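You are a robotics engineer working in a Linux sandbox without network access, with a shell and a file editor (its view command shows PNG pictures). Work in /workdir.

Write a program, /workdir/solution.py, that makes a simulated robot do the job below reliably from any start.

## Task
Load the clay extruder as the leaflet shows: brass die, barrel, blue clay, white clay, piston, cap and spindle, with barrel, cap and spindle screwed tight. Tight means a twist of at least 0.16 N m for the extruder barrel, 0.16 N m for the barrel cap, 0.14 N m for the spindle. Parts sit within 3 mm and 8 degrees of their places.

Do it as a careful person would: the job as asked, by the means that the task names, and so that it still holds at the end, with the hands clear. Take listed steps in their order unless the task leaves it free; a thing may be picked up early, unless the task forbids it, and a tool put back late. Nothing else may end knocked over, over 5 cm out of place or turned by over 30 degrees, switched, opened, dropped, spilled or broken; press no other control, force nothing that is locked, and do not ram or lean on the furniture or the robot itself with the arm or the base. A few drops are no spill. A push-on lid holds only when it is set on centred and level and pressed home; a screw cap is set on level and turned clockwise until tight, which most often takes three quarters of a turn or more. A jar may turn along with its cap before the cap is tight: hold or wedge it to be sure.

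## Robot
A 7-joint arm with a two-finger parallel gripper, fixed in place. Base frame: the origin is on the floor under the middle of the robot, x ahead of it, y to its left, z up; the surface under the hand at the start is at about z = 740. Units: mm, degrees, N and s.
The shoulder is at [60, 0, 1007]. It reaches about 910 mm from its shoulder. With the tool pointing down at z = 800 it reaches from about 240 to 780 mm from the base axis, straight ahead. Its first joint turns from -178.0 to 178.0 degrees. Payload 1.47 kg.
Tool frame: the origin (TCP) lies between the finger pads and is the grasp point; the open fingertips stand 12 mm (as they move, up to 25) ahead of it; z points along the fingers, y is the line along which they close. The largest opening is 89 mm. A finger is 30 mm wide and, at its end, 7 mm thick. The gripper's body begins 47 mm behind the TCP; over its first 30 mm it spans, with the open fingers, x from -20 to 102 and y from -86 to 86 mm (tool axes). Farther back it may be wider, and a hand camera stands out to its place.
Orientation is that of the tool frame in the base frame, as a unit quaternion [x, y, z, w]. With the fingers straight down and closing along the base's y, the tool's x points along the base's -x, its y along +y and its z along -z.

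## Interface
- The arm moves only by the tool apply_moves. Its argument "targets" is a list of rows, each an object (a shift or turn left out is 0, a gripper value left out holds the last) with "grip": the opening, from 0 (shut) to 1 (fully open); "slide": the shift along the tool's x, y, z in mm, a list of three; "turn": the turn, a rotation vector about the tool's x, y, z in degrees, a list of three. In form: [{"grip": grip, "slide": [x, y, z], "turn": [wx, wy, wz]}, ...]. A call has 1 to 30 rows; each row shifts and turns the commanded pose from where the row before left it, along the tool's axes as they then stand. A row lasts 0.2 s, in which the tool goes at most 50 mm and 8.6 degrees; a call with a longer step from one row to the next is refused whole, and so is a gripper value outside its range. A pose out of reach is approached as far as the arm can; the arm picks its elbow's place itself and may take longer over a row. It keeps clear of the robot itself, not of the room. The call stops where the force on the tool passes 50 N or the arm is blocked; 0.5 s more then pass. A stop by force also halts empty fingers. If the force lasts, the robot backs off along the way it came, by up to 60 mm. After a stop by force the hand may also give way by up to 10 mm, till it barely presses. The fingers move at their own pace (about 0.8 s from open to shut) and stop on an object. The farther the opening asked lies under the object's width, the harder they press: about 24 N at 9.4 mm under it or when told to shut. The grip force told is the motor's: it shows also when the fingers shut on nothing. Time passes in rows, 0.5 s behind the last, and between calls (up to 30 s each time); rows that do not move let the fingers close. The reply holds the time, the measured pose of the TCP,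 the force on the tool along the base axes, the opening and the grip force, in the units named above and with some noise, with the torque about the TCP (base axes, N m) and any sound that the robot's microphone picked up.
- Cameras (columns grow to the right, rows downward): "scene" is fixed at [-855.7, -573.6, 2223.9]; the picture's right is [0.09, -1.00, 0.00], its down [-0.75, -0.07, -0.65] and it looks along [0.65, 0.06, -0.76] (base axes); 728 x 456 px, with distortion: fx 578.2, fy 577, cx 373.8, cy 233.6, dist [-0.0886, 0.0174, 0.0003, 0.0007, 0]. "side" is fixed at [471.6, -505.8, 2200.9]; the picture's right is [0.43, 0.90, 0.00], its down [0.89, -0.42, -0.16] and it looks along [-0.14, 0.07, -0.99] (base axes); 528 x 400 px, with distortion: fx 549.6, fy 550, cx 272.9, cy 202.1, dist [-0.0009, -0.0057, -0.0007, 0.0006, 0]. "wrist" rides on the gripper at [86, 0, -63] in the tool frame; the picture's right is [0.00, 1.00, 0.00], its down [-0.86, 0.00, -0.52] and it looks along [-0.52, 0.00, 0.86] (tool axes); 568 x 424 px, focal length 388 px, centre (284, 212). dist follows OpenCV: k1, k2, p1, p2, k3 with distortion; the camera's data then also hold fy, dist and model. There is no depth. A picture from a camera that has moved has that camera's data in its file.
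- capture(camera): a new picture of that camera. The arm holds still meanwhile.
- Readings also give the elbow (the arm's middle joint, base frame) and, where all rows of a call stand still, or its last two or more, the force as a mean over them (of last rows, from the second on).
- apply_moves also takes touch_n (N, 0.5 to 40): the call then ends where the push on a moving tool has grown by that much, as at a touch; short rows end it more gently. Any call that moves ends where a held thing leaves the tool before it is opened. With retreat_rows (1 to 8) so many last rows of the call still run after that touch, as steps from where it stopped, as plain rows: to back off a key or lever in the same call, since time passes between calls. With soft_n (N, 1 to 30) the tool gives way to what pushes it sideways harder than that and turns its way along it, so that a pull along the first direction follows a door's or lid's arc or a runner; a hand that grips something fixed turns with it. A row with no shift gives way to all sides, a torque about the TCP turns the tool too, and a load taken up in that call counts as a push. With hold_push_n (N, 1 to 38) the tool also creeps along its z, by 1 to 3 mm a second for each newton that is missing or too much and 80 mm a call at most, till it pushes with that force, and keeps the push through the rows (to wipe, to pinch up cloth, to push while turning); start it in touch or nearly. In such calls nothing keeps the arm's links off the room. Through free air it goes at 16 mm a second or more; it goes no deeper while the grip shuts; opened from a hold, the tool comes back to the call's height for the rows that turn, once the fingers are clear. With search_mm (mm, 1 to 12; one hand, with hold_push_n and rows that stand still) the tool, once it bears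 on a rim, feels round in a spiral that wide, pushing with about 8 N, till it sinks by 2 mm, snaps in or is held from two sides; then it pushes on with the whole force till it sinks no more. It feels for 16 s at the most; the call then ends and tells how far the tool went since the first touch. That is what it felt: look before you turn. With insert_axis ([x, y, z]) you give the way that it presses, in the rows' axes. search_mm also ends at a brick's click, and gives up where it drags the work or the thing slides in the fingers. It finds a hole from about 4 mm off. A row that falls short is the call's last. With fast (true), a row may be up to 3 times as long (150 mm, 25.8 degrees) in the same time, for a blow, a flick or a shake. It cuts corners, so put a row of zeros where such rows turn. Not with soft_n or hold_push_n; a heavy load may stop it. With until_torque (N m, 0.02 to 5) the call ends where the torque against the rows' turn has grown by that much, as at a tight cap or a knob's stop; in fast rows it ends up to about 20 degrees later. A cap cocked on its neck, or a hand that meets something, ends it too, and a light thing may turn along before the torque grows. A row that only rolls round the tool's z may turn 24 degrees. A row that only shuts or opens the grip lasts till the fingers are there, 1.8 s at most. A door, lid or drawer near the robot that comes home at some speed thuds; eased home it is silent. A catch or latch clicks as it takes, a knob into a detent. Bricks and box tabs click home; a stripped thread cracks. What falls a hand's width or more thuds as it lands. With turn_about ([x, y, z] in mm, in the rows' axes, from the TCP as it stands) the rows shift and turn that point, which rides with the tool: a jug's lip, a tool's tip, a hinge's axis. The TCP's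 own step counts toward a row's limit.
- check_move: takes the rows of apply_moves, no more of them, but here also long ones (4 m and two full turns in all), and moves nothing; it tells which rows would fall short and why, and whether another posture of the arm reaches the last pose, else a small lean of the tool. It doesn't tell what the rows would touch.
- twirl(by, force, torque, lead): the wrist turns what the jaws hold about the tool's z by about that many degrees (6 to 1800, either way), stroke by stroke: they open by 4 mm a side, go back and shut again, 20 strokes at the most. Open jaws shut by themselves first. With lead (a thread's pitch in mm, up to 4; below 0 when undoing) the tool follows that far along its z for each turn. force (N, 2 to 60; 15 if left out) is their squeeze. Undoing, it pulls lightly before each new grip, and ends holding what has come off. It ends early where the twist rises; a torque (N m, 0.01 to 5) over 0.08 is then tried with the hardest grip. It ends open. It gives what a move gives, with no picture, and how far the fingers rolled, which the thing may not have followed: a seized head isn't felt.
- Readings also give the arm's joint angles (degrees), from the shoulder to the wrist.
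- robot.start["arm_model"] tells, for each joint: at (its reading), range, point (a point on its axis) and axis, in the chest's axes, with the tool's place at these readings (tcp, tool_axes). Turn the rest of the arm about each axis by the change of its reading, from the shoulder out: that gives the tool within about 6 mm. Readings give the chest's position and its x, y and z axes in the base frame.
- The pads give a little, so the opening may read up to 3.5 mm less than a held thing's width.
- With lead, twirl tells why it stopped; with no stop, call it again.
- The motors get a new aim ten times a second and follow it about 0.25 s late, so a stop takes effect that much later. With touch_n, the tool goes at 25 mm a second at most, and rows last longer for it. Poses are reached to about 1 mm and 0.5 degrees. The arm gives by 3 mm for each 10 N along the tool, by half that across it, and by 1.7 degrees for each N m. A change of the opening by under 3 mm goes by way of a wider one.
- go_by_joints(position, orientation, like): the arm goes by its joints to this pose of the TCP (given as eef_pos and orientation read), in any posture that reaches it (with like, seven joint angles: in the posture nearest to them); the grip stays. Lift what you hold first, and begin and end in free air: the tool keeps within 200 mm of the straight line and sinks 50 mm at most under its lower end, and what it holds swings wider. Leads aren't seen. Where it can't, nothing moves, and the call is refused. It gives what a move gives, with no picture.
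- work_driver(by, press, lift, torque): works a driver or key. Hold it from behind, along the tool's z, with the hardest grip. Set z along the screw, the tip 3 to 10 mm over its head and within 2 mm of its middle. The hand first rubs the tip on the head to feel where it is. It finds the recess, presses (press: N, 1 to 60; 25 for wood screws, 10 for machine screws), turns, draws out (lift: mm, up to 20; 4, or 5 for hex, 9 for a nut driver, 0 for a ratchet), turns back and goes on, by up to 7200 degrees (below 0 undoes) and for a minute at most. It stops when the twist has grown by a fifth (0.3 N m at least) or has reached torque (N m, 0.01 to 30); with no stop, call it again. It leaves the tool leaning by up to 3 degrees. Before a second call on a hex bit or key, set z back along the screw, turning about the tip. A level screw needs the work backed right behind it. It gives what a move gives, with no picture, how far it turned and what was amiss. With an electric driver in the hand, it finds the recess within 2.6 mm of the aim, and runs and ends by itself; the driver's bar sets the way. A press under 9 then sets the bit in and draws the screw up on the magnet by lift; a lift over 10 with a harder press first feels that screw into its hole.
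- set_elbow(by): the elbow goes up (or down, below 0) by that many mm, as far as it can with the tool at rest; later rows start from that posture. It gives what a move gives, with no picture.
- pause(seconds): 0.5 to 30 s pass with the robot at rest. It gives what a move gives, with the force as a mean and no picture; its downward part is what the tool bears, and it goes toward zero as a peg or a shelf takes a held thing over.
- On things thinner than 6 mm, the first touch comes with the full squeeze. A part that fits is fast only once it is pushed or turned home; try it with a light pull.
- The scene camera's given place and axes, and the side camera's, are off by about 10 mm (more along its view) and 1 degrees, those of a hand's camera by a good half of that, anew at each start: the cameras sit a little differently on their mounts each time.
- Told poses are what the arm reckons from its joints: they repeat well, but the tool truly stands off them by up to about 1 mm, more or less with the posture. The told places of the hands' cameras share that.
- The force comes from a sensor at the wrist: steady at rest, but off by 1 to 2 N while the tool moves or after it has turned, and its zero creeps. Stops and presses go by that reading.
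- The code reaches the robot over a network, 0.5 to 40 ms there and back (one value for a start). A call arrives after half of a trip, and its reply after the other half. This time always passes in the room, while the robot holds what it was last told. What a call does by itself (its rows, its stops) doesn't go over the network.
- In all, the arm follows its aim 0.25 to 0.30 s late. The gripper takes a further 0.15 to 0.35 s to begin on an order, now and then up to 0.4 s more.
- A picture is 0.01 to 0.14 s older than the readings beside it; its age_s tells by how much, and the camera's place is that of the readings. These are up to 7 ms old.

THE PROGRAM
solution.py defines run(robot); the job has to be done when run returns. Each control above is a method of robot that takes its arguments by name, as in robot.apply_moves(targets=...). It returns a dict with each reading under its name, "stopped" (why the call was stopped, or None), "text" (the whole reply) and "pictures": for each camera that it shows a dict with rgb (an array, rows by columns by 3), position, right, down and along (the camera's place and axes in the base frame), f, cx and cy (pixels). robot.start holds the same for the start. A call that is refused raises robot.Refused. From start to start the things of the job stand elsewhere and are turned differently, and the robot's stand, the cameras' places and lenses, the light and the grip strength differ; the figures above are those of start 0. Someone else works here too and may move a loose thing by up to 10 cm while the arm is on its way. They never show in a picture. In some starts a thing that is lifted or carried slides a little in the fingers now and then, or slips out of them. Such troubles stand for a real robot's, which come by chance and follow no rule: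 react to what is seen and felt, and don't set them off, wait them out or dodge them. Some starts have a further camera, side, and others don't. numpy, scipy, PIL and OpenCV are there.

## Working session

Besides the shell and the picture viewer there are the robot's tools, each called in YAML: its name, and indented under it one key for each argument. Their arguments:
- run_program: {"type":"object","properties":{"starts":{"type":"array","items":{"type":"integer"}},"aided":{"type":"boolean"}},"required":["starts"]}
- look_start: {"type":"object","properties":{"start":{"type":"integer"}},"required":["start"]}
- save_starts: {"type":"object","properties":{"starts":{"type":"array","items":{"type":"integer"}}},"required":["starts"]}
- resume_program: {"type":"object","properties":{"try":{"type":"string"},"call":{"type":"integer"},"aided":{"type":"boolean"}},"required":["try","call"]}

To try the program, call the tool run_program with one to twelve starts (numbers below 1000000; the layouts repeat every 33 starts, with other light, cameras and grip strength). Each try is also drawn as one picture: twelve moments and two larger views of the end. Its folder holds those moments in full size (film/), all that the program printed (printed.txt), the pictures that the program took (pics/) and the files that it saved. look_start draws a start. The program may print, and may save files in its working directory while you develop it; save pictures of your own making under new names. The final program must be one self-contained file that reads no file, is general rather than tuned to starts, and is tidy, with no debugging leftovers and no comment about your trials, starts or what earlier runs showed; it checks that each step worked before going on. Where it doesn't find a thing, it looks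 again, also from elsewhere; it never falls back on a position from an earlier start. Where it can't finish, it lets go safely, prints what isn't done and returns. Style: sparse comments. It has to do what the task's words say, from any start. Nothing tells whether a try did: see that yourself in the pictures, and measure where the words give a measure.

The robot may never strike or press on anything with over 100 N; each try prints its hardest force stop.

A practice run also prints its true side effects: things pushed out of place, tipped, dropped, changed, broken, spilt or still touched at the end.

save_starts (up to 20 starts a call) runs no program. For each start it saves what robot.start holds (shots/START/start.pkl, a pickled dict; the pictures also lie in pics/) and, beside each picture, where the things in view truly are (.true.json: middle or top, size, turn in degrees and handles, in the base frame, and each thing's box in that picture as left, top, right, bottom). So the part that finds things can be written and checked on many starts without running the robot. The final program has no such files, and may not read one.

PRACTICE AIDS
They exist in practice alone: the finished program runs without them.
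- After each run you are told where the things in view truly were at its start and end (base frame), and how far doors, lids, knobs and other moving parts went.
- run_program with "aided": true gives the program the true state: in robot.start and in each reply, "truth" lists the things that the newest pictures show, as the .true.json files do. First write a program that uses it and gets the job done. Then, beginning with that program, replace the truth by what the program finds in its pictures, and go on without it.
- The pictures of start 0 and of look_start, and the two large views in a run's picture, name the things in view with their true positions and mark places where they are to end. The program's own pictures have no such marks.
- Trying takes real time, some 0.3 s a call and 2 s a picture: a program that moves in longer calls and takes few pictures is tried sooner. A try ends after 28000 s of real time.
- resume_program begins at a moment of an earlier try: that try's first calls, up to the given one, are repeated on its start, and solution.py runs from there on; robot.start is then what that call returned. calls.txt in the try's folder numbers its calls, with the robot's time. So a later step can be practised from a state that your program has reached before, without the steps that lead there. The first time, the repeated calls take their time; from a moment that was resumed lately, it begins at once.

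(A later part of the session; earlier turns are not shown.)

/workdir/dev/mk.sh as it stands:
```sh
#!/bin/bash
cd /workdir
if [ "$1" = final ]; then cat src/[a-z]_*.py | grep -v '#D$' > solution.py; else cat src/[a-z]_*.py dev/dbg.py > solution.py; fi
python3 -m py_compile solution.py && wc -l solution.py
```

```bash
cd /workdir; cat src/e_room.py src/f_job.py dev/dbg.py
```

```text
def fingertip(gap):
    """How far the fingertips stand ahead of the TCP."""
    return float(np.interp(gap, [0, 18, 36, 44, 53, 71, OPEN], [24.6, 25.5, 24.6, 23.7, 22.4, 18.4, 12.3]))


def hand_points(gap):
    """Points on the fingers, the gripper's body, the camera and the wrist, in the tool frame."""
    def block(xs, ys, zs):
        return np.stack(np.meshgrid(xs, ys, zs), -1).reshape(-1, 3)

    blocks = []
    for back, thick in ((0, 7), (10, 9), (22, 12), (36, 15), (46, 27), (56, 40)):
        ys = np.outer([-1, 1], gap / 2 + np.array([0, thick] if back < 30 else [thick])).ravel()
        blocks.append(block(np.linspace(-15, 15, 5 if back < 30 else 3), ys, [fingertip(gap) - back]))
    blocks.append(block([-20, 20], np.linspace(-1, 1, 7) * (gap / 2 + 42), [-47, -75]))
    blocks.append(block([45, 75, 102], np.linspace(-48, 48, 5), [-47, -75, -105]))
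    blocks.append(block([-40, 0, 40], [-65, -30, 30, 65], [-80, -115, -150]))
    blocks += [circle(np.array([0, 0, z]), 50, 10) for z in (-185, -220, -255, -290)]
    return np.vstack(blocks)


def posture(p, R):
    """For many poses with the elbow up: spare reach, joints 6 and 7, and points along the forearm."""
    z = R[..., 2]
    flange = p - 247 * z
    forearm = unit(flange - SHOULDER - 300 * UP)
    for _ in range(6):
        offset = square_to(forearm, z)
        wrist = flange - 76 * offset
        distance = np.linalg.norm(wrist - SHOULDER, axis=-1, keepdims=True)
        out = (wrist - SHOULDER) / distance
        up = square_to(UP, out)
        along = np.minimum((297.7 ** 2 - 351.2 ** 2 + distance ** 2) / (2 * distance), 297)
        elbow = SHOULDER + along * out + np.sqrt(np.maximum(297.7 ** 2 - along ** 2, 0)) * up
        link = unit(wrist - elbow)
        forearm = 0.975 * link - 0.221 * square_to(up, link)
    sixth = np.degrees(np.arccos(np.clip(dot(forearm, z), -1, 1)))
    seventh = np.degrees(np.arctan2(dot(np.cross(offset, R[..., 0]), z), dot(offset, R[..., 0])))
    spare = np.minimum(643 - distance[..., 0], distance[..., 0] - 230)
    return spare, sixth, seventh, np.stack([wrist - k * forearm for k in (-20, 40, 100, 170)], -2)


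def outside(*excesses):
    """Distance from a body, given how far a point exceeds each of its bounds."""
    excess = np.stack(excesses, -1)
    return np.linalg.norm(np.maximum(excess, 0), axis=-1) + np.minimum(excess.max(-1), 0)


def box_gap(points, frame, low, high):
    q = frame.local(points)
    return outside(*np.moveaxis(np.maximum(low - q, q - high), -1, 0))


def tube_gap(points, foot, axis, low, high, radius):
    h = (points - foot) @ axis
    return outside(np.maximum(low - h, h - high), np.linalg.norm(points - foot - h[..., None] * axis, axis=-1) - radius)


class Room:
    """What the arm has to keep clear of."""

    def __init__(self, stand, table, depth, parts):
        self.stand, self.table, self.depth, self.parts = stand, table, depth, parts
        self.easel = self.rack = None
        self.other_dies = []

    def fixed_gaps(self, points):
        gaps = [self.depth - 8 - self.table.local(points)[..., 0],
                box_gap(points, self.stand, (31, -59, 0), (84, 59, 8)),
                box_gap(points, self.stand, (0, -32, 0), (46, 32, 60)),
                tube_gap(points, self.stand.origin, UP, 44, 60, 32),
                tube_gap(points, self.stand.origin, UP, 60, BOSS_TOP, 19)]
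        if self.easel:
            x, y, z = np.moveaxis(self.easel.local(points), -1, 0)
            gaps.append(outside(np.maximum(0.503 * z - 0.864 * x, x - 195), np.abs(y) - 210, z - 265) - 5)
        return gaps

    def gaps(self, points, skip=()):
        """The distance of the points from each obstacle, the table first."""
        gaps = [points[..., 2] - TABLE] + self.fixed_gaps(points)
        if self.rack:
            gaps.append(box_gap(points, self.rack, (-105, -26, 0), (105, 26, 36)))
            gaps += [tube_gap(points, die, UP, 36, 46, 18) for die in self.other_dies]
        for part in self.parts:
            if part.foot is not None and part not in skip:
                gaps.append(np.min([tube_gap(points, part.foot, part.axis, low, high, r + lobe)
                                    for low, high, r, lobe in part.shape.tubes], 0))
        return np.array(gaps)

    def judge(self, poses, tool_points, skip=()):
        """For each pose: its least gap to each obstacle, how far it is from the arm's limits, and joint 7."""
        p, R = (np.array(x) for x in zip(*poses))
        spare, sixth, seventh, forearm = posture(p, R)
        points = p[:, None] + np.einsum('nij,kj->nki', R, tool_points)
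        gaps = np.minimum(self.gaps(points, skip).min(-1), self.gaps(forearm, skip).min(-1) - 55)
        ease = np.min([spare, 2 * (sixth - 15), 2 * (155 - sixth), 2 * (165 - np.abs(seventh))], 0)
        return gaps.T, ease, seventh

    def route(self, arm, p, R, tool_points, skip=()):
        """The shortest way to a pose, by way of two raised points, that keeps clear of everything."""
        e0, e1 = arm.angles(), unwound(p, R)
        hang = max(-(tool_points @ S[2]).min() for S in (arm.R, R))
        lowest = max(TABLE + 125 + hang, min(arm.p[2], p[2]))
        ways = []
        for rise in (0, 40, 80, 130, 180, 240, 300):
            for radius in (900, 660, 560, 470, 400):
                a, b = (level(SHOULDER + min(radius, np.linalg.norm((q - SHOULDER)[:2])) * heading(azimuth(q)),
                              max(q[2], lowest + rise)) for q in (arm.p, p))
                length = np.linalg.norm(a - arm.p) + np.linalg.norm(b - p)
                ways += [(length + abs(turn), a, b, e1 + [turn, 0, 0]) for turn in (0, 360, -360)]
        ends, end_ease, _ = self.judge([(arm.p, arm.R), (p, R)], tool_points, skip)
        best = (-np.inf, None)
        for _, a, b, e in sorted(ways, key=lambda way: way[0]):
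            if abs(e[0] - e0[0]) > 420:
                continue
            legs = [(arm.p, e0, a, e0, False), (a, e0, b, e, True), (b, e, p, e, False)]
            legs = [leg for leg in legs if leg[4] or np.linalg.norm(leg[2] - leg[0]) > 0.5]
            fine = [pose for *leg, swing in legs for pose in sweep(*leg, 20, swing)]
            gaps, ease, seventh = self.judge(fine, tool_points, skip)
            if ease.min() < min(0, end_ease.min()) - 2 or np.abs(np.diff(seventh, prepend=seventh[0])).max() > 60:
                continue
            margin = (gaps - np.minimum(25, ends.min(0) - 2)).min()
            if margin > best[0] and gaps.min() > min(3, ends.min() - 2):
                best = (margin, [pose for *leg, swing in legs for pose in sweep(*leg, 45, swing)])
            if best[0] >= 0:
                break
        if best[1] is None:
            raise Trouble('no clear way for the arm')
        return best[1]

    def best_pose(self, options, tool_points, skip=(), count=1):
        """Of options (cost, poses to be passed, ...), the cheapest that are in reach and clear."""
        poses = [pose for option in options for pose in option[1]]
        gaps, ease, _ = self.judge(poses, tool_points, skip)
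        gaps, ease = gaps.reshape(len(options), -1, gaps.shape[-1]).min(1), ease.reshape(len(options), -1).min(1)
        costs = [option[0] for option in options] + 3 * np.exp(-np.maximum(gaps, 0) / 6).sum(1) + 2 * np.exp(-np.maximum(ease, 0) / 20)
        valid = (gaps.min(1) > 0.5) & (ease > 0)
        return [(costs[i], *options[i][1:]) for i in np.argsort(costs) if valid[i]][:count]


class Hold:
    """How a part sits in the fingers: its foot in the tool frame, and the tilt of the tool that sets it upright."""

    def __init__(self, part, tilt, height, point):
        self.part, self.tilt, self.height, self.point = part, tilt, height, np.array(point, float)
        self.axis = np.array([np.sin(np.radians(tilt)), 0, -np.cos(np.radians(tilt))])
        self.foot = self.point - height * self.axis

    @classmethod
    def planned(cls, part, tilt, lean=0):
        if part.name == 'spindle':
            return cls(part, tilt, part.face[0], (0, 0, 15 if lean else 10))
        x = -np.clip(tilt / 3, -10, 10)
        return cls(part, tilt, part.hold + (15 - abs(x)) * abs(np.sin(np.radians(tilt))), (x, 0, fingertip(part.width)))

    def points(self):
        across = np.array([np.cross([0, 1, 0], self.axis), [0, 1, 0]])
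        rings = [self.foot + h * self.axis + circle(0, r + lobe, 8)[:, :2] @ across for h, r, lobe in self.part.shape.rings]
        return np.vstack(rings + [hand_points(self.part.width)])


class Job:
    def __init__(self, robot):
        self.robot, self.arm = robot, Arm(robot)
        self.mount = np.zeros(6)
        self.parts = make_parts()
        self.die, self.spindle = self.parts[0], self.parts[-1]
        self.loaded, self.hold, self.room, self.boss = [], None, None, None

    # Moving

    def must(self, stopped):
        if stopped:
            raise Trouble(stopped)

    def soar(self, p, R):
        """A move high over everything on the table."""
        self.must(self.arm.follow(sweep(self.arm.p, self.arm.angles(), p, unwound(p, R), swing=True)))

    def travel(self, p, R, opening=None):
        arm = self.arm
        points = self.hold.points() if self.hold else hand_points(max(arm.gap, opening or 0))
        self.must(arm.follow(self.room.route(arm, p, R, points, [self.hold.part] if self.hold else []), opening))

    def over(self, height):
        return level(self.boss, TABLE + height)

    # Looking

    def look(self):
        return View(self.arm.picture(), self.mount, np.inf if self.hold else self.arm.gap)

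    def look_down(self, direction, radius, height, tilt=31):
        R = attitude(direction, tilt)
        p = level(SHOULDER + radius * heading(direction), TABLE + height) - R @ CAMERA
        self.travel(p, R, OPEN) if self.room else self.soar(p, R)
        return self.look()

    def look_at(self, point, distance, tilts, yaw=None):
        """A picture with the point in its middle, from the best pose that is clear."""
        yaw = azimuth(point) if yaw is None else yaw
        options = []
        for i, tilt in enumerate(tilts):
            for turn in range(-165, 166, 15):
                R = attitude(yaw + turn, tilt)
                options.append((i + abs(turn) / 40, [(point - R @ (CAMERA + distance * GAZE), R)]))
        best = self.room.best_pose(options, hand_points(OPEN))
        if not best:
            raise Trouble('no place to look from')
        self.travel(*best[0][1][0], OPEN)
        return self.look()

    def survey(self):
        direction, radius = azimuth(self.boss), np.linalg.norm((self.boss - SHOULDER)[:2])
        step = np.degrees(185 / radius)
        return ([self.look_down(direction + k * step, np.clip(radius - 20, 470, 600), 470) for k in (2, 1, 0, -1, -2)]
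                + [self.look_down(direction + k * step, np.clip(radius + 70, 560, 660), 490, 47)
                   for k in (-2.1, -1.3, -0.4, 0.4, 1.3, 2.1)])

    def find_boss(self):
        self.must(self.arm.shift(level(self.arm.p, max(self.arm.p[2], TABLE + 360)), opening=OPEN))
        start = azimuth(self.arm.p)
        for radius in (540, 620, 460):
            for turn in (0, -30, 30, 60, -60, -90, 90):
                view = self.look_down(np.clip(start + turn, -160, 160), radius, 490)
                self.boss, score = spot_boss(view)
                if score > 0.6:
                    return view
        raise Trouble('the stand is not to be seen')

    def prepare(self):
        """Finds the stand, calibrates the camera on its boss, and maps the table."""
        views = [self.find_boss()]
        direction = azimuth(self.boss)
        for turn, tilt, aside in ((-140, 10, 40), (-70, 31, -50), (70, 31, 50), (140, 10, -40)):
            R = attitude(direction + turn, tilt)
            p, gaze = self.boss + aside * R[:, 1] - R @ CAMERA, R @ GAZE
            self.soar(p + gaze * (TABLE + 325 - p[2]) / gaze[2], R)
            views.append(self.look())
        self.boss, sights = calibrate(views, self.mount, self.boss)
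        if sights < 3:
            raise Trouble('the camera could not be calibrated')
        stand = find_stand(views, self.boss)
        views += self.survey()
        table, depth = find_table(views[5:], stand)
        self.room = Room(stand, table, depth, self.parts)
        self.room.easel = find_easel(views[5:], table, depth)
        self.find_all(views)
        dbg_room(self)  #D
        views = views[:5] + [self.look_at(self.boss, 165, [0], direction + turn) for turn in (120, -120, 0)]
        self.boss, _ = calibrate(views, self.mount, self.boss)
        log('calibrated', self.mount, self.boss, [(BOSS.locate([v], self.boss, UP, 3)[0] - self.boss)[:2] for v in views])  #D

    def rests(self, part):
        """The ways in which a part is looked for: the height of its foot, and whether it lies."""
        if part is self.spindle:
            return [(TABLE + 23, True)]
        return [(TABLE + 22, False), (TABLE, False)] if part is self.die else [(TABLE, False)]

    def find(self, part, views, around=None, reach=130):
        """Sets where the part is, if the views show it on the table."""
        room = self.room
        grid = (Grid(room.table.world([room.depth / 2 - 20, 0, 0]), (room.depth / 2 + 20, 620), 3.5, room.table.yaw)
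                if around is None else Grid(around, reach, 2.0))
        low = np.dstack([grid.xy, np.full(grid.xy.shape[:2], TABLE + 25)])
        gaps = room.gaps(low, [part])[1:]
        free = gaps.min(0) > 5 if part is not self.die else np.min(room.fixed_gaps(low), 0) > 5
        bare = (gaps.min(0) > 10) & (room.table.local(low)[..., 0] > 0)
        found = [f for rest, lying in self.rests(part) for f in spot(part, views, grid, bare, free, rest, lying)]
        found.sort(key=lambda f: -f[0])
        log('find', part.name, [(round(s, 2), f.round(1)) for s, f, a in found[:3]])  #D
        if not found or found[0][0] < 0.18:
            return False
        _, part.foot, part.axis = found[0]
        near = nearest_views(views, part.point(part.face[0]))
        if part is self.spindle and box_gap(level(part.point(78), TABLE + 4), room.stand, (31, -59, 0), (84, 59, 8)) < 0:
            part.foot, part.axis, _ = fit_lying(part, near, part.point(78) + 8 * UP, span(bearing(part.axis), 8, 4))
        if part is self.die and part.foot[2] > TABLE + 10 and (room.rack is None or abs(room.rack.local(part.foot)[1]) > 4
                                                              or abs(room.rack.local(part.foot)[0] % 50 - 25) > 4):
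            room.rack = find_rack(near, part.foot)
            holes = room.rack.world(np.pad(along_x([-75, -25, 25, 75]), ((0, 0), (0, 1))))
            room.other_dies = [hole for hole in holes if np.linalg.norm((hole - part.foot)[:2]) > 25]
        dbg_part(part)  #D
        return True

    def find_all(self, views):
        loose = [self.parts[i] for i in (0, 2, 4, 3, 5, 1, 6) if self.parts[i] not in self.loaded]
        for part in loose:
            part.foot = None
        for part in loose:
            self.find(part, views)

    def search(self, part, near):
        """Looks for a part round a place, then all over the table."""
        part.foot = None
        if near is not None:
            near = level(near, TABLE + 30)
            views = [self.look_at(near, 380, [31, 45, 15], azimuth(near) + turn) for turn in (-45, 45)]
            if self.find(part, views, near, 200):
                return
        self.find_all(self.survey())
        if part.foot is None:
            raise Trouble('it is not to be seen')

    # Picking up

    def plan_insert(self, hold):
        """The cost and the best attitude for putting a held part in, or None."""
        options = []
        for turn in range(-170, 171, 10):
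            R = attitude(azimuth(self.boss) + turn, hold.tilt)
            p = self.over(hold.part.mouth + 12) - R @ hold.foot
            options.append((abs(turn) / 200, [(p, R), (p + 25 * UP, R), (p - 60 * R[:, 2], R)]))
        best = self.room.best_pose(options, hand_points(hold.part.width + 16), [hold.part])
        return (best[0][0], best[0][1][0][1]) if best else None

    def plan_pick(self, part):
        """The best grasp: its attitude, the hold that it gives and the opening to come with."""
        lying = abs(part.axis[2]) < 0.5
        tilts = (-45, -60, -75, -90, -105, 45, 60, 75, 90, 105) if lying else (0, 8, -8, 16, -16, 24, -24, 32, -32, 40)
        options = []
        for tilt in tilts:
            insert = self.plan_insert(Hold.planned(part, tilt))
            if insert is None:
                continue
            if lying:
                yaw = bearing(part.axis) + (180 if tilt < 0 else 0)
                poses = [(attitude(yaw, 90 - abs(tilt) if tilt < 0 else tilt - 90, lean), lean) for lean in (0, 12, -12, 22, -22)]
            else:
                poses = [(attitude(azimuth(part.foot) + turn, tilt), 0) for turn in range(-170, 171, 10)]
            for R, lean in poses:
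                hold = Hold.planned(part, tilt, lean)
                p = part.foot - R @ hold.foot
                cost = insert[0] + (abs(abs(tilt) - 45) / 30 if lying else abs(tilt) / 10) + abs(lean) / 10
                cost += abs(wrap(angles(R)[0] - azimuth(p))) / 300
                options.append((cost, [(p - back * R[:, 2], R) for back in (0, 15, 35, 70)] + [(p + 30 * UP, R)], hold))
        best = []
        for play, cost in ((16, 0), (8, 1.2)):
            for c, poses, hold in self.room.best_pose(options, hand_points(part.width + play), [part]) if options else []:
                best.append((c + cost, poses[0][1], hold, part.width + play))
        if not best:
            raise Trouble('there is no room to grasp it')
        log('plan', part.name, [(round(c, 1), angles(R).round(), h.tilt, o) for c, R, h, o in best])  #D
        return min(best, key=lambda b: b[0])[1:]

    def pick(self, part):
        arm = self.arm
        for _ in range(4):
            if part.foot is None:
                self.search(part, None)
            R, hold, opening = self.plan_pick(part)
            expected, axis = part.foot, part.axis
            self.travel(part.foot - R @ hold.foot - 70 * R[:, 2], R, opening)
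            if not self.find(part, [self.look()], part.point(part.face[0])):
                self.search(part, expected)
            elif np.linalg.norm(part.foot - expected) < 7 and part.axis @ axis > 0.99:
                break
        else:
            raise Trouble('it does not stay where it was seen')
        if abs(axis[2]) < 0.5:
            R = attitude(*(angles(R) + [wrap(bearing(part.axis) - bearing(axis)), 0, 0]))
        p = part.foot - R @ hold.foot
        touched = arm.shift(p - 22 * R[:, 2], R, touch_n=6)
        if not touched:
            arm.settle(p - 22 * R[:, 2], R)
            touched = arm.shift(p, R, step=4, touch_n=6)
        if not touched and np.linalg.norm(arm.p - p) > 0.8:
            arm.shift(p, R, touch_n=6)
        if np.linalg.norm(arm.p - p) > 5:
            raise Trouble('the fingers met something')
        arm.grip(0)
        self.hold = hold
        self.check_grip()
        self.must(arm.shift(arm.p + 30 * UP, step=10))
        self.check_grip()
        dbg_hold(self)  #D

    def holds(self):
        return self.hold is not None and -7 < self.arm.gap - self.hold.part.width < 3

    def check_grip(self):
        if not self.holds():
            raise Trouble('it is not in the fingers')

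    # Putting in

    def see_hold(self):
        """Measures in a picture how the part sits in the fingers now."""
        view, p, R, old = self.look(), self.arm.p, self.arm.R, self.hold
        part = old.part
        ray = unit(old.foot + part.face[0] * old.axis - CAMERA)
        directions = np.array([4 * ray, np.cross([0, 1, 0], ray), [0, 1, 0]])

        def fit(turn, steps, blur):
            hold = Hold(part, old.tilt + turn, old.height, old.point)
            shifts = steps @ directions
            score = part.shape.score([view], p + R @ hold.foot, R @ hold.axis, shifts @ R.T, blur)
            return score - 0.002 * np.linalg.norm(shifts, axis=1) - 0.001 * abs(turn)

        steps = np.array([(a, b, 0) for a in np.arange(-4, 4.1, 0.67) for b in np.arange(-16, 16.1, 0.6)])
        scores = {turn: fit(turn, steps, 2.0) for turn in np.arange(-32, 33, 4.0)}
        turn = max(scores, key=lambda t: scores[t].max())
        x = np.append(turn, steps[scores[turn].argmax()])
        for blur in (2.0, 0.7):
            best = minimize(lambda x: -fit(x[0], x[None, 1:], blur)[0], x, method='Nelder-Mead', options={
                'initial_simplex': np.vstack([x, x + np.diag([2, 0.4, 0.4, 0.4])]), 'xatol': 0.03, 'fatol': 1e-4})
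            x = best.x
        shift = x[1:] @ directions
        log('see_hold', part.name, 'turn %.1f' % x[0], shift, 'score %.2f' % -best.fun)  #D
        self.hold = Hold(part, old.tilt + x[0], old.height, old.point + shift * [1, 0, 1])
        dbg_hold(self)  #D

    def foot_height(self):
        return (self.arm.p + self.arm.R @ self.hold.foot)[2] - TABLE

    def insert(self, part):
        arm = self.arm
        plan = self.plan_insert(self.hold)
        if plan is None:
            raise Trouble('there is no room to put it in')
        R = plan[1]
        self.travel(self.over(part.mouth + 28) - R @ self.hold.foot, R)
        self.check_grip()
        self.see_hold()
        R = attitude(angles(R)[0], self.hold.tilt)
        above = self.over(part.mouth + (14 if part.name == 'barrel' else 5)) - R @ self.hold.foot
        self.must(arm.shift(above + 8 * UP, R, step=10))
        arm.settle(above + 8 * UP, R)
        dbg_hold(self)  #D
        arm.shift(above - (above + R @ self.hold.foot - self.over(part.mouth - 22))[2] * UP, R, step=2, touch_n=4)
        log('touch', part.name, 'depth %.1f' % (part.mouth - self.foot_height()))  #D
        dbg_hold(self)  #D
        enough = 2.5 if part.pitch else 5
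        if part.mouth - self.foot_height() < enough:
            arm.read(self.robot.apply_moves(targets=[{}] * 5, hold_push_n=7, search_mm=4,
                                            insert_axis=(-arm.R[2]).tolist()))
            log('searched', part.name, 'depth %.1f' % (part.mouth - self.foot_height()))  #D
            dbg_hold(self)  #D
            if part.mouth - self.foot_height() < enough:
                raise Trouble('it does not go in')
        self.check_grip()
        part.foot, part.axis = self.over(self.foot_height()), UP

    def release(self):
        arm = self.arm
        arm.grip(min(max(arm.gap, self.hold.part.width if self.hold else 0) + 16, OPEN))
        self.hold = None
        self.must(arm.shift(arm.p - 60 * arm.R[:, 2], step=15))

    def screw(self, part):
        arm = self.arm
        if self.hold and (abs(self.hold.tilt) > 3 or abs(self.hold.foot[0]) > 2.5):
            self.release()
        if self.hold is None:
            hold = Hold(part, 0, part.hold, (0, 0, fingertip(part.width) - (10 if part is self.spindle else 0)))
            R = self.plan_insert(hold)[1]
            p = part.foot - R @ hold.foot
            self.travel(p + 50 * UP, R, part.width + 18)
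            arm.settle(p + 50 * UP, R)
            self.must(arm.shift(p, R, touch_n=5))
            arm.settle(p, R)
        self.hold = None
        for _ in range(4):
            stopped = arm.read(self.robot.twirl(by=1800, torque=part.torque, lead=part.pitch))
            log(arm.reply['text'])  #D
            if stopped:
                break
        self.release()
        if 'twist' not in (stopped or ''):
            raise Trouble('it does not get tight')

    def height_in_place(self, part):
        """How high the part's foot is on the extruder's axis, by a picture, or None if it is not there."""
        top = self.over(max(part.mouth, part.seat + part.face[0]))
        sunk = part.seat + part.face[0] < part.mouth - 10
        view = self.look_at(top, 175, [31] if sunk else [0, 15])
        heights = np.arange(part.seat - 6, part.mouth + 14, 0.25)
        scores = np.array([part.shape.score([view], self.over(h), UP)[0] for h in heights])
        height = heights[scores.argmax()]
        face = circle(self.over((part.seat if sunk else height) + part.face[0]), 0.65 * part.face[1], 24)
        table = self.over(0) + circle(0, 130, 60)
        tone = np.median(tones(view.sample(view.pixel(face))), 0) - np.median(tones(view.sample(view.pixel(table))), 0)
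        log('in place', part.name, 'seat %+.1f' % (height - part.seat), 'score %.2f' % scores.max(), tone, part.shape.locate([view], self.over(part.seat), UP, 3)[0] - self.boss)  #D
        return part.seat

    def load(self, part):
        self.pick(part)
        self.insert(part)
        self.screw(part) if part.pitch else self.release()
        part.foot = self.over(part.seat)
        self.height_in_place(part)
        self.loaded.append(part)
        dbg_part(part)  #D


def run(robot):
    job = Job(robot)
    job.prepare()
    for part in job.parts:
        job.load(part)

import pickle, time
np.set_printoptions(suppress=True, precision=1, linewidth=250)
DBG = {'truth': {}, 'n': 0, 'pics': [], 'calls': 0}
TNAME = {'barrel': 'extruder barrel', 'blue clay': 'blue clay slug', 'white clay': 'white clay slug', 'cap': 'barrel cap'}
LEN = {'brass die': 24, 'barrel': 105, 'blue clay': 27, 'white clay': 27, 'piston': 22, 'cap': 30, 'spindle': 88}
def log(*a):
    with open('log.txt', 'a') as f: f.write(' '.join(map(str, a)).replace('array', '').replace('np.float64', '') + '\n')
def dbg_reply(arm, rep):
    DBG['calls'] += 1
    extra = [k for k in rep if 'short' in k or 'reach' in k or 'sound' in k or 'heard' in k or 'went' in k]
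    log('   . #%d t%.0f' % (DBG['calls'] - 1, rep['clock']), arm.p, angles(arm.R), 'F', np.array(rep['ft_force']), 'gap', arm.gap, 'j', np.round(rep['joint angles']).astype(int), ('STOP ' + rep['stopped'][:110]) if rep['stopped'] else '', {k: rep[k] for k in extra} or '', 'OUTOFREACH' if 'out of reach' in rep['text'] else '')
    for t in rep.get('truth', []): DBG['truth'][t['name']] = t
def dbg_picture(arm, rep):
    DBG['calls'] += 1
    for t in rep.get('truth', []): DBG['truth'][t['name']] = t
    DBG['n'] += 1
    log('   . #%d picture %d' % (DBG['calls'] - 1, DBG['n']))
    pic = dict(rep['pictures']['wrist']); pic['rgb'] = cv2.imencode('.png', pic['rgb'])[1]
    with open('pics.pkl', 'ab') as f: pickle.dump(dict(n=DBG['n'], pic=pic, truth=rep.get('truth'), p=arm.p, R=arm.R, gap=arm.gap, mount=DBG['job'].mount.copy(), boss=DBG['job'].boss, hold=DBG['job'].hold and (DBG['job'].hold.part.name, DBG['job'].hold.tilt, DBG['job'].hold.height, DBG['job'].hold.point)), f)
def dbg_truth(part):
    return DBG['truth'].get(TNAME.get(part.name, part.name))
def dbg_part(part):
    t = dbg_truth(part)
    if t: log('  TRUE', part.name, t['centre'], 'tilt', t['tilt'], 'yaw', t['yaw'], 'err', part.point(LEN[part.name] / 2) - t['centre'], '%.1f' % wrap(bearing(part.axis) + 90 - t['yaw']) if abs(part.axis[2]) < .5 else '')
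def dbg_hold(job):
    if not DBG['truth']: return
    rep = job.robot.capture(camera='wrist'); DBG['calls'] += 1
    for t in rep.get('truth', []): DBG['truth'][t['name']] = t
    h = job.hold; t = dbg_truth(h.part); c = job.arm.p + job.arm.R @ (h.foot + h.axis * LEN[h.part.name] / 2)
    log('  HOLD', h.part.name, t['centre'], 'tilt', t['tilt'], 'mine %.1f' % np.degrees(np.arccos(np.clip((job.arm.R @ h.axis)[2], -1, 1))), 'err(tool)', job.arm.R.T @ (c - t['centre']), 'off axis', (np.array(t['centre']) - job.boss)[:2])
def dbg_room(job):
    r = job.room; L = DBG['truth'].get('leaflet')
    log('room', r.stand.yaw, r.table.yaw, r.table.local(job.boss), r.depth, 'easel', r.easel and (r.table.local(r.easel.origin), r.easel.yaw), (r.easel.world([96.5, 0, 0]) - L['centre'])[:2] if L and r.easel else '', 'rack', r.rack and (r.rack.origin, r.rack.yaw), DBG['truth'].get('die rack', {}).get('centre'))
_init = Job.__init__
def _new(self, robot):
    DBG['job'] = self; _init(self, robot)
Job.__init__ = _new
```

```bash
cd /workdir; dev/mk.sh
```

```text
1060 solution.py
```

run_program:
  starts: [0,3]
  aided: true

```text
start 0: the program crashed; ended at 94 s after 45 calls; force stops 0; side effects: none; picture: runs/016_start0/film.png
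truly, at the start (base frame, mm): brass die middle [545.0, -170.0, 774.0], turned -123.0 degrees; blue clay slug middle [147.0, -578.0, 753.0], turned 19.0 degrees; white clay slug middle [264.0, -420.0, 753.0], turned 57.0 degrees; piston middle [652.0, -251.0, 751.0], turned -67.0 degrees; extruder barrel middle [538.0, -466.0, 792.0], turned -28.0 degrees; barrel cap middle [295.0, -258.0, 755.0], turned -50.0 degrees; spindle middle [361.0, -171.0, 763.0], turned 138.0 degrees; black die middle [518.0, -212.0, 774.0], turned -123.0 degrees; leaflet middle [200.0, -740.0, 873.0], turned -136.0 degrees; die rack middle [532.0, -191.0, 758.0], turned -123.0 degrees
truly, at the end (base frame, mm): brass die middle [545.0, -170.0, 774.0], turned -123.0 degrees; blue clay slug middle [147.0, -578.0, 753.0], turned 19.0 degrees; white clay slug middle [264.0, -420.0, 753.0], turned 57.0 degrees; piston middle [652.0, -251.0, 751.0], turned -67.0 degrees; extruder barrel middle [538.0, -466.0, 792.0], turned -28.0 degrees; barrel cap middle [295.0, -258.0, 755.0], turned -50.0 degrees; spindle middle [361.0, -171.0, 763.0], turned 138.0 degrees; steel die middle [573.0, -128.0, 774.0], turned -123.0 degrees; black die middle [518.0, -212.0, 774.0], turned -123.0 degrees; slip tub middle [824.0, -223.0, 783.0], turned -135.0 degrees; die rack middle [532.0, -191.0, 758.0], turned -123.0 degrees
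Traceback (most recent call last):
  File "solution.py", line 1022, in run
    job.load(part)
    ~~~~~~~~^^^^^^
  File "solution.py", line 1009, in load
    self.pick(part)
    ~~~~~~~~~^^^^^^
  File "solution.py", line 873, in pick
    R, hold, opening = self.plan_pick(part)
                       ~~~~~~~~~~~~~~^^^^^^
  File "solution.py", line 864, in plan_pick
    raise Trouble('there is no room to grasp it')
<run_path>.Trouble: there is no room to grasp it

start 3: the program crashed; ended at 136 s after 86 calls; force stops 0; side effects: ext barrel is still touched; picture: runs/016_start3/film.png
truly, at the start (base frame, mm): brass die middle [472.0, -338.0, 774.0], turned -139.0 degrees; blue clay slug middle [35.0, -544.0, 753.0], turned 145.0 degrees; white clay slug middle [183.0, -535.0, 753.0], turned -32.0 degrees; piston middle [305.0, -277.0, 751.0], turned 100.0 degrees; extruder barrel middle [74.0, -467.0, 792.0], turned 148.0 degrees; barrel cap middle [479.0, -559.0, 755.0], turned -17.0 degrees; spindle middle [123.0, -604.0, 763.0], turned 130.0 degrees
truly, at the end (base frame, mm): brass die middle [472.0, -338.0, 774.0], turned -139.0 degrees; blue clay slug middle [35.0, -544.0, 753.0], turned 145.0 degrees; white clay slug middle [183.0, -535.0, 753.0], turned -32.0 degrees; piston middle [237.0, -515.0, 825.0], turned 80.0 degrees; extruder barrel middle [237.0, -509.0, 863.0], turned 164.0 degrees; barrel cap middle [479.0, -559.0, 755.0], turned -17.0 degrees; spindle middle [123.0, -604.0, 763.0], turned 130.0 degrees; black die middle [434.0, -370.0, 774.0], turned -139.0 degrees; die rack middle [453.0, -354.0, 758.0], turned -139.0 degrees; steel die middle [510.0, -305.0, 774.0], turned -139.0 degrees; leaflet middle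 [130.0, -870.0, 873.0], turned -131.0 degrees
Traceback (most recent call last):
  File "solution.py", line 1022, in run
    job.load(part)
    ~~~~~~~~^^^^^^
  File "solution.py", line 1010, in load
    self.insert(part)
    ~~~~~~~~~~~^^^^^^
  File "solution.py", line 962, in insert
    raise Trouble('it does not go in')
<run_path>.Trouble: it does not go in
```

```bash
cd /workdir; grep -v '^   \. ' runs/016_start0/log.txt; echo; cat runs/016_start3/log.txt | cut -c1-220
```

```text
find brass die [(0.38, ([ 543.8, -170.5,  762. ])), (0.31, ([ 651.4, -248.3,  740. ])), (0.25, ([ 639.9, -248.9,  762. ]))]
  TRUE brass die [545.0, -170.0, 774.0] tilt 0 yaw -123.0 err [-1.2 -0.5  0. ] 
find blue clay [(0.53, ([ 145.3, -577.1,  740. ])), (np.float32(0.11), ([ 211.5, -948.6,  740. ])), (np.float32(0.1), ([ 262. , -420.2,  740. ]))]
  TRUE blue clay [147.0, -578.0, 753.0] tilt 0 yaw 19.0 err [-1.7  0.9  0.5] 
find piston [(0.41, ([ 650.4, -251.8,  740. ])), (np.float32(0.06), ([ 250.1, -901. ,  740. ])), (np.float32(0.02), ([-250.7, -627.2,  740. ]))]
  TRUE piston [652.0, -251.0, 751.0] tilt 0 yaw -67.0 err [-1.6 -0.8  0. ] 
find white clay [(0.46, ([ 262. , -420.2,  740. ])), (0.14, ([ 427.6, -704.6,  740. ])), (np.float32(0.1), ([ 296.9, -364.6,  740. ]))]
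  TRUE white clay [264.0, -420.0, 753.0] tilt 0 yaw 57.0 err [-2.  -0.2  0.5] 
find cap [(0.42, ([ 294.1, -258.9,  740. ])), (np.float32(0.11), ([ 301.2, -368.9,  740. ])), (0.11, ([ 173.4, -195.3,  740. ]))]
  TRUE cap [295.0, -258.0, 755.0] tilt 0 yaw -50.0 err [-0.9 -0.9  0. ] 
find barrel [(0.23, ([ 536.5, -466.2,  740. ])), (0.19, ([ 302.8, -370.1,  740. ])), (0.09, ([ 300.3, -294. ,  740. ]))]
  TRUE barrel [538.0, -466.0, 792.0] tilt 0 yaw -28.0 err [-1.5 -0.2  0.5] 
find spindle [(0.29, ([ 330.6, -204.1,  763. ])), (np.float32(0.1), ([ 312.3, -427.1,  763. ])), (np.float32(0.09), ([ 362.5, -379. ,  763. ]))]
  TRUE spindle [361.0, -171.0, 763.0] tilt 90 yaw 138.0 err [-1.  -0.4  0. ] 0.0
room 315.0 315.0 [200.   0.  74.] 564.0 easel (([ 287.9, -336. ,    0. ]), (314.5)) [-1.7 -0.6] rack (([ 530.2, -191.5,  740. ]), (57.0)) [532.0, -191.0, 758.0]
calibrated [ 6.8  5.7 -4.6  0.3  0.4  0.1] [ 306.3 -371.6  814. ] [([ 0.5, -0.7]), ([-0.3, -0.1]), ([ 0. , -0.3]), ([-0.8, -0.4]), ([ 0.1, -0.6]), ([-0.2,  0.4]), ([0.5, 0.3]), ([0.2, 0. ])]
plan brass die [((2.3), ([51., -0.,  0.]), 0, 52), ((3.9), ([61., -0.,  0.]), 0, 44)]
find brass die [(0.36, ([ 644.1, -228.4,  762. ])), (0.31, ([ 651.4, -243.8,  740. ])), (np.float32(0.31), ([ 548.7, -166.6,  762. ]))]
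  TRUE brass die [545.0, -170.0, 774.0] tilt 0 yaw -123.0 err [ 99.1 -58.4   0. ] 
plan brass die [((2.2), ([ 9., -0.,  0.]), 0, 52), ((3.8), ([19., -0.,  0.]), 0, 44)]
find brass die [(np.float32(0.28), ([ 665.2, -245.6,  762. ])), (np.float32(0.26), ([ 659.4, -249.1,  740. ])), (np.float32(0.03), ([ 601.5, -127.3,  740. ]))]
  TRUE brass die [545.0, -170.0, 774.0] tilt 0 yaw -123.0 err [120.2 -75.6   0. ] 
plan brass die [((2.1), ([ 8., -0.,  0.]), 0, 52), ((3.7), ([ 8., -0.,  0.]), 0, 44)]
find brass die [(0.31, ([ 653.5, -255. ,  740. ])), (np.float32(0.29), ([ 668.4, -249.6,  762. ])), (np.float32(0.02), ([ 607.3, -283.6,  762. ]))]
  TRUE brass die [545.0, -170.0, 774.0] tilt 0 yaw -123.0 err [108.5 -85.  -22. ] 

   . #0 t0 [-159.6 -414.2 1063.5] [-179.9   -0.     0. ] F [0. 0. 0.] gap 88.8 j [-118   -2    0  103    0   79   62]   
   . #1 t1 [-159.7 -414.  1099.2] [-179.9   -0.     0. ] F [-0.3  0.  -0.5] gap 88.8 j [-117   -2   -1   97    0   85   62]   
   . #2 t4 [-173.4 -440.3 1133.1] [-117.9   31.     0. ] F [-0.2  0.  -0.3] gap 88.8 j [-111  -19   -6  121   -3   47    2]   
   . #3 picture 1
   . #4 t6 [-362.6 -264.6 1131.8] [-148.    31.1    0.2] F [-0.5 -0.1  0.1] gap 88.8 j [-126  -20  -19  121  -10   47    8]   
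   . #5 picture 2
   . #6 t9 [  78.3 -498.9 1130.4] [-87.8  30.6   0.1] F [-0.3  0.2 -0.2] gap 88.8 j [-93 -18   5 121   3  47  -2]   
   . #7 picture 3
   . #8 t14 [ 217.1 -459.5 1064. ] [149.1  10.    0.1] F [-0.1  0.2 -0.1] gap 88.8 j [-93   9  28  90 -10  90 146]   
   . #9 picture 4
   . #10 t17 [ 305.5 -530.9 1064.8] [-140.5   30.9   -0. ] F [-0.1  0.   0. ] gap 88.8 j [-84  22  40  82 -45  86 100]   
   . #11 picture 5
   . #12 t21 [ 200.3 -568.6 1066.9] [-0.7 30.9 -0.3] F [-1.   0.6  0. ] gap 88.8 j [-116   21   36   84   19   75  -86]   
   . #13 picture 6
   . #14 t24 [ 223.7 -456.4 1063.8] [69.3 10.   0.2] F [-0.4  0.  -0.1] gap 88.8 j [-113   11   45   90   -1   90 -137]   
   . #15 picture 7
   . #16 t28 [ 469.6 -253.1 1112.7] [-31.8  31.1   0.1] F [-0.5  0.7  0.1] gap 88.8 j [-105  -45   52  123   52   62  -36]   
   . #17 picture 8
   . #18 t29 [ 359.8 -376.2 1111.3] [-51.4  31.2   0.2] F [-0.4  0.3 -0.1] gap 88.8 j [-119  -41   50  124   47   58  -33]   
   . #19 picture 9
   . #20 t31 [ 215.5 -453.3 1112.2] [-71.2  30.7  -0.2] F [-0.4  0.4 -0.2] gap 88.8 j [-133  -37   47  125   41   55  -29]   
   . #21 picture 10
   . #22 t32 [  55.6 -481.  1111.8] [-90.4  31.3   0.3] F [-0.4 -0.1  0.1] gap 88.8 j [-145  -33   44  126   36   52  -26]   
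   . #23 picture 11
   . #24 t34 [-105.5 -450.8 1112.5] [-110.    30.8    0.1] F [-0.3  0.3  0.1] gap 88.8 j [-154  -28   36  126   27   49  -20]   
   . #25 picture 12
   . #26 t35 [-164.  -555.4 1124.8] [-112.2   47.1   -0.4] F [-0.6  0.4  0. ] gap 88.8 j [-153   -8   40  119   11   20   -8]   
   . #27 picture 13
   . #28 t36 [  -7.8 -595.2 1124.5] [-96.5  46.9  -0. ] F [-0.9  0.6  0.2] gap 88.8 j [-140   -8   42  119   13   20  -10]   
   . #29 picture 14
   . #30 t38 [ 177.2 -587.5 1123. ] [-78.9  47.2  -0.1] F [-0.6 -0.1 -0.5] gap 88.8 j [-133  -10   53  119   19   20  -14]   
   . #31 picture 15
   . #32 t39 [ 329.9 -534.1 1125. ] [-63.1  47.2  -0.2] F [-0.6  0.2  0.1] gap 88.8 j [-122  -11   57  119   23   21  -17]   
   . #33 picture 16
   . #34 t41 [ 479.4 -427.2 1125.1] [-45.6  46.8   0.1] F [-1.1  0.2  0.4] gap 88.8 j [-111  -13   63  118   28   22  -20]   
   . #35 picture 17
   . #36 t42 [ 578.8 -298.9 1124.5] [-29.8  46.9   0. ] F [-0.7 -0.1  0. ] gap 88.8 j [-100  -15   66  118   33   24  -24]   
   . #37 picture 18
find brass die [(0.3, ([ 306.5, -275.4,  740. ])), (np.float32(0.24), ([ 470.6, -336.5,  762. ])), (0.17, ([ 309.5, -279.6,  762. ]))]
  TRUE brass die [472.0, -338.0, 774.0] tilt 0 yaw -139.0 err [-165.5   62.6  -22. ] 
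find blue clay [(0.55, ([  34.5, -542.8,  740. ])), (np.float32(0.12), ([ 183.1, -534.3,  740. ])), (np.float32(0.09), ([ 509.2, -302.2,  740. ]))]
  TRUE blue clay [35.0, -544.0, 753.0] tilt 0 yaw 145.0 err [-0.5  1.2  0.5] 
find piston [(0.13, ([ 303.2, -286. ,  740. ])), (np.float32(0.1), ([ 471.9, -335.8,  740. ])), (np.float32(0.03), ([ 389.2, -404.8,  740. ]))]
find white clay [(0.47, ([ 183.1, -534.3,  740. ])), (np.float32(0.2), ([ 509.1, -302.1,  740. ])), (np.float32(0.11), ([ 243.7, -981.6,  740. ]))]
  TRUE white clay [183.0, -535.0, 753.0] tilt 0 yaw -32.0 err [0.1 0.7 0.5] 
find cap [(0.37, ([ 478.5, -558.1,  740. ])), (0.12, ([ 436.7, -369.9,  740. ])), (np.float32(0.11), ([  74.1, -464.9,  740. ]))]
  TRUE cap [479.0, -559.0, 755.0] tilt 0 yaw -17.0 err [-0.5  0.9  0. ] 
find barrel [(0.32, ([  73.3, -466.4,  740. ])), (0.19, ([ 235.1, -508.7,  740. ])), (0.04, ([ 778.7, -435.4,  740. ]))]
  TRUE barrel [74.0, -467.0, 792.0] tilt 0 yaw 148.0 err [-0.7  0.6  0.5] 
find spindle [(0.33, ([  88.5, -631.2,  763. ])), (0.14, ([ 224.1, -472.1,  763. ])), (np.float32(0.12), ([ 233.6, -490.9,  763. ]))]
  TRUE spindle [123.0, -604.0, 763.0] tilt 90 yaw 130.0 err [-0.4  0.7  0. ] -0.6
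room 315.0 315.0 [202.   0.  74.] 565.9999999999999 easel (([ 282.3, -325.7,    0. ]), (318.0)) [4.9 6.1] rack None [453.0, -354.0, 758.0]
   . #38 t66 [ 238.6 -513.3  891.5] [49.9  0.2 -0.5] F [0.1 0.2 0.4] gap 88.8 j [-108   23   41  106  -18   57 -109]   
   . #39 picture 19
   . #40 t73 [ 238.8 -512.7  891. ] [169.  -0.   0.] F [-0.3 -0.3  0.1] gap 88.8 j [-75  18   5 106  -2  55 122]   
   . #41 picture 20
   . #42 t76 [ 235.1 -512.1  892.8] [-70.9  -0.1  -0.1] F [-0.6  0.1  0.2] gap 88.8 j [-90  19  22 107  -8  56   6]   
   . #43 picture 21
calibrated [ 5.  10.1  4.4  0.2 -0.2  0.3] [ 236.7 -512.3  814. ] [([0.2, 0.2]), ([0.1, 0. ]), ([-0.1, -0.1]), ([ 0. , -0.1]), ([0.3, 0. ]), ([-0.2, -0.1]), ([-0.1,  0.2]), ([ 0.2, -0.2])]
plan brass die [((0.8), ([-48.,  -0.,   0.]), 0, 52), ((2.1), ([-48.,  -0.,   0.]), 0, 44)]
   . #44 t81 [ 306.5 -275.   850.3] [-48.2  -0.1  -0. ] F [-0.5  0.2  0.2] gap 52.0 j [-82 -10  35 147   8  42  -6]   
   . #45 picture 22
find brass die [(0.35, ([ 307.5, -280.3,  740. ])), (0.28, ([ 314.5, -287.4,  762. ])), (np.float32(0.02), ([ 282.7, -302.3,  740. ]))]
  TRUE brass die [472.0, -338.0, 774.0] tilt 0 yaw -139.0 err [-164.5   57.7  -22. ] 
   . #46 t83 [ 308.  -280.2  802. ] [-48.2  -0.1  -0. ] F [ 0.1  0.1 -0.2] gap 52.0 j [-83   0  35 148   0  32   0]   
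   . #47 t84 [ 307.1 -280.3  803.1] [-48.2  -0.1  -0. ] F [ 0.1 -0.2 -0.1] gap 52.0 j [-83   0  35 148   0  32   0]   
   . #48 t85 [ 308.2 -281.1  802.1] [-48.2  -0.1  -0. ] F [0.2 0.2 0. ] gap 52.0 j [-83   0  35 148   0  32   0]   
   . #49 t86 [ 306.8 -280.2  801.7] [-48.2   0.2   0.3] F [-0.1  0.1 -0.2] gap 52.0 j [-84   0  35 149   1  31  -1]   
   . #50 t87 [ 307.9 -280.5  780.7] [-48.2  -0.1  -0. ] F [-0.1 -0.1  0.5] gap 52.0 j [-83   5  34 149  -6  28   4]   
   . #51 t89 [ 307.9 -280.3  780.2] [-48.2  -0.1  -0. ] F [ 0.1 -0.1  0.2] gap 32.0 j [-83   5  34 149  -6  28   4]   
   . #52 t90 [ 307.7 -279.7  810. ] [-48.2  -0.1  -0. ] F [ 0.3 -0.3 -0.3] gap 32.0 j [-82  -2  34 148   2  33  -1]   
  HOLD brass die [472.0, -338.0, 774.0] tilt 0 mine 0.1 err(tool) [-153.1   83.5   -7.4] off axis [235.3 174.3]
   . #54 t93 [ 236.3 -512.3  883.9] [-71.    0.5  -0.1] F [0.2 0.1 0.2] gap 32.0 j [-93  20  24 108 -10  54   7]   
   . #55 picture 23
see_hold brass die turn 32.5 [-9.4  0.6 10.4] score 0.33
  HOLD brass die [472.0, -338.0, 774.0] tilt 0 mine 32.0 err(tool) [ 77.7 279.7 -70.6] off axis [235.3 174.3]
   . #57 t95 [ 233.2 -502.   877.8] [-70.8  32.1   0.2] F [ 0.  -0.4 -0.6] gap 32.0 j [-94   7  20 140 -16   1  13]   
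   . #58 t96 [ 232.9 -501.6  875.9] [-71.2  32.5   0.1] F [ 0.1  0.2 -0.5] gap 32.0 j [-91   7  17 140 -20   0  16]   
   . #59 t96 [ 233.3 -502.8  877.5] [-70.7  32.3  -0.4] F [ 0.6  0.2 -0.3] gap 32.0 j [-91   7  17 140 -20   1  16]   
   . #60 t97 [ 233.2 -501.8  877.9] [-71.2  32.5   0.1] F [ 0.2 -0.2 -0.5] gap 32.0 j [-91   7  17 140 -19   0  16]   
  HOLD brass die [472.0, -338.0, 774.0] tilt 0 mine 0.1 err(tool) [110.7 278.6  -8. ] off axis [235.3 174.3]
   . #62 t100 [ 233.7 -501.9  855.6] [-71.4  32.7   0.1] F [0.  0.2 1.2] gap 32.0 j [-81  10   5 140 -28  -4  23] STOP stopped in row 14: the force on the tool changed by as much as was asked; the commanded pose now lies
touch brass die depth 8.7
  HOLD brass die [472.0, -338.0, 774.0] tilt 0 mine 0.2 err(tool) [ 99.6 278.   12.2] off axis [235.3 174.3]
   . #64 t102 [ 233.5 -501.   855.5] [-70.8  32.7   0. ] F [-0.2  0.2  0.4] gap 51.6 j [-83  10   7 140 -27  -4  22]   
   . #65 t103 [ 222.4 -470.4  905.1] [-70.8  32.7   0.1] F [0.1 0.1 0.3] gap 51.6 j [-99  -4  30 147  12   4 -10]   
   . #66 t105 [ 237.5 -516.5  911.3] [-71.3   0.1  -0.1] F [0.  0.2 0.4] gap 88.8 j [-100   20   33  104  -13   59    9]   
   . #67 picture 24
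in place brass die seat -1.8 score 0.30 [-0.4 -0.5  0.8] [  1.3  -2.2 -14. ]
  TRUE brass die [472.0, -338.0, 774.0] tilt 0 yaw -139.0 err [-235.3 -174.3   38. ] 
plan barrel [((0.2), ([-88.,  -0.,   0.]), 0, 57), ((1.4), ([-88.,  -0.,   0.]), 0, 49)]
   . #68 t108 [  74.  -466.7  902.2] [-88.1   0.2   0.1] F [ 0.2  0.4 -0.1] gap 56.8 j [-111    4   23  124   -2   52    1]   
   . #69 picture 25
find barrel [(0.32, ([  72.9, -467.8,  740. ])), (0.08, ([  74.6, -494.4,  740. ])), (0.08, ([  53. , -425.6,  740. ]))]
  TRUE barrel [74.0, -467.0, 792.0] tilt 0 yaw 148.0 err [-1.1 -0.8  0.5] 
   . #70 t111 [  72.6 -467.8  853.8] [-88.5  -0.3   0. ] F [0.  0.1 0. ] gap 56.8 j [-110    9   22  126   -5   46    4]   
   . #71 t113 [  73.3 -468.4  832. ] [-88.1   0.2  -0. ] F [0.  0.4 0.3] gap 56.8 j [-113   12   25  128   -8   42    5]   
   . #72 t114 [  73.6 -468.4  832.3] [-88.4   0.2  -0. ] F [ 0.3 -0.1  0.4] gap 41.6 j [-113   12   25  128   -8   42    6]   
   . #73 t116 [  73.7 -468.   862.4] [-88.4   0.2   0.1] F [ 0.   0.1 -1.9] gap 41.6 j [-113    8   25  126   -5   46    4]   
  HOLD barrel [73.0, -467.0, 823.0] tilt 0 mine 0.3 err(tool) [ 1.2 -0.7  0.1] off axis [-163.7   45.3]
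   . #75 t118 [ 236.3 -512.4  932.9] [-70.8   0.   -0.3] F [-0.2 -0.1 -1.2] gap 41.6 j [-100   18   33  103  -11   62    8]   
   . #76 picture 26
see_hold barrel turn 0.3 [-1.  -0.1 -2.3] score 0.31
  HOLD barrel [235.0, -511.0, 893.0] tilt 0 mine 0.4 err(tool) [ 0.7 -0.6 -2.6] off axis [-1.7  1.3]
   . #78 t119 [ 237.4 -512.7  928. ] [-70.9   0.1  -0.1] F [-0.1  0.7  1.9] gap 41.6 j [-100   18   33  104  -11   61    8]   
   . #79 t120 [ 236.9 -514.2  927.7] [-71.    0.6   0.3] F [0.9 1.  5.3] gap 41.6 j [-101   18   33  104  -11   61    8]   
   . #80 t121 [ 236.7 -512.5  922.4] [-71.    0.2  -0. ] F [ 0.3 -0.1  0.3] gap 41.2 j [-100   18   33  104  -11   60    8]   
   . #81 t122 [ 236.6 -512.3  924.7] [-71.   -0.   -0.2] F [-0.2  0.2 -1.3] gap 41.2 j [-100   18   33  104  -11   61    8]   
  HOLD barrel [237.0, -514.0, 885.0] tilt 9 mine 0.4 err(tool) [-2.8 -0.1 -2.4] off axis [ 0.3 -1.7]
   . #83 t124 [ 237.2 -513.7  908.6] [-71.    0.1  -0.1] F [ 0.3 -0.2  0. ] gap 41.2 j [-100   20   32  105  -12   59    8] STOP stopped in row 11: the force on the tool changed by as much as was asked; the commanded pos
touch barrel depth -4.8
  HOLD barrel [237.0, -515.0, 869.0] tilt 8 mine 0.3 err(tool) [-2.2 -0.5 -2.3] off axis [ 0.3 -2.7]
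   . #85 t136 [ 238.5 -509.1  901.4] [-69.3  -0.2  -1.1] F [-0.3  0.1 -0.3] gap 41.2 j [-98  19  31 106 -13  58   8] STOP stopped in row 5: it sank and bears again, or is held from two sides; the commanded pose is now th
searched barrel depth 2.4
  HOLD barrel [237.0, -509.0, 863.0] tilt 4 mine 1.2 err(tool) [-0.6 -0.6 -1.1] off axis [0.3 3.3]
```

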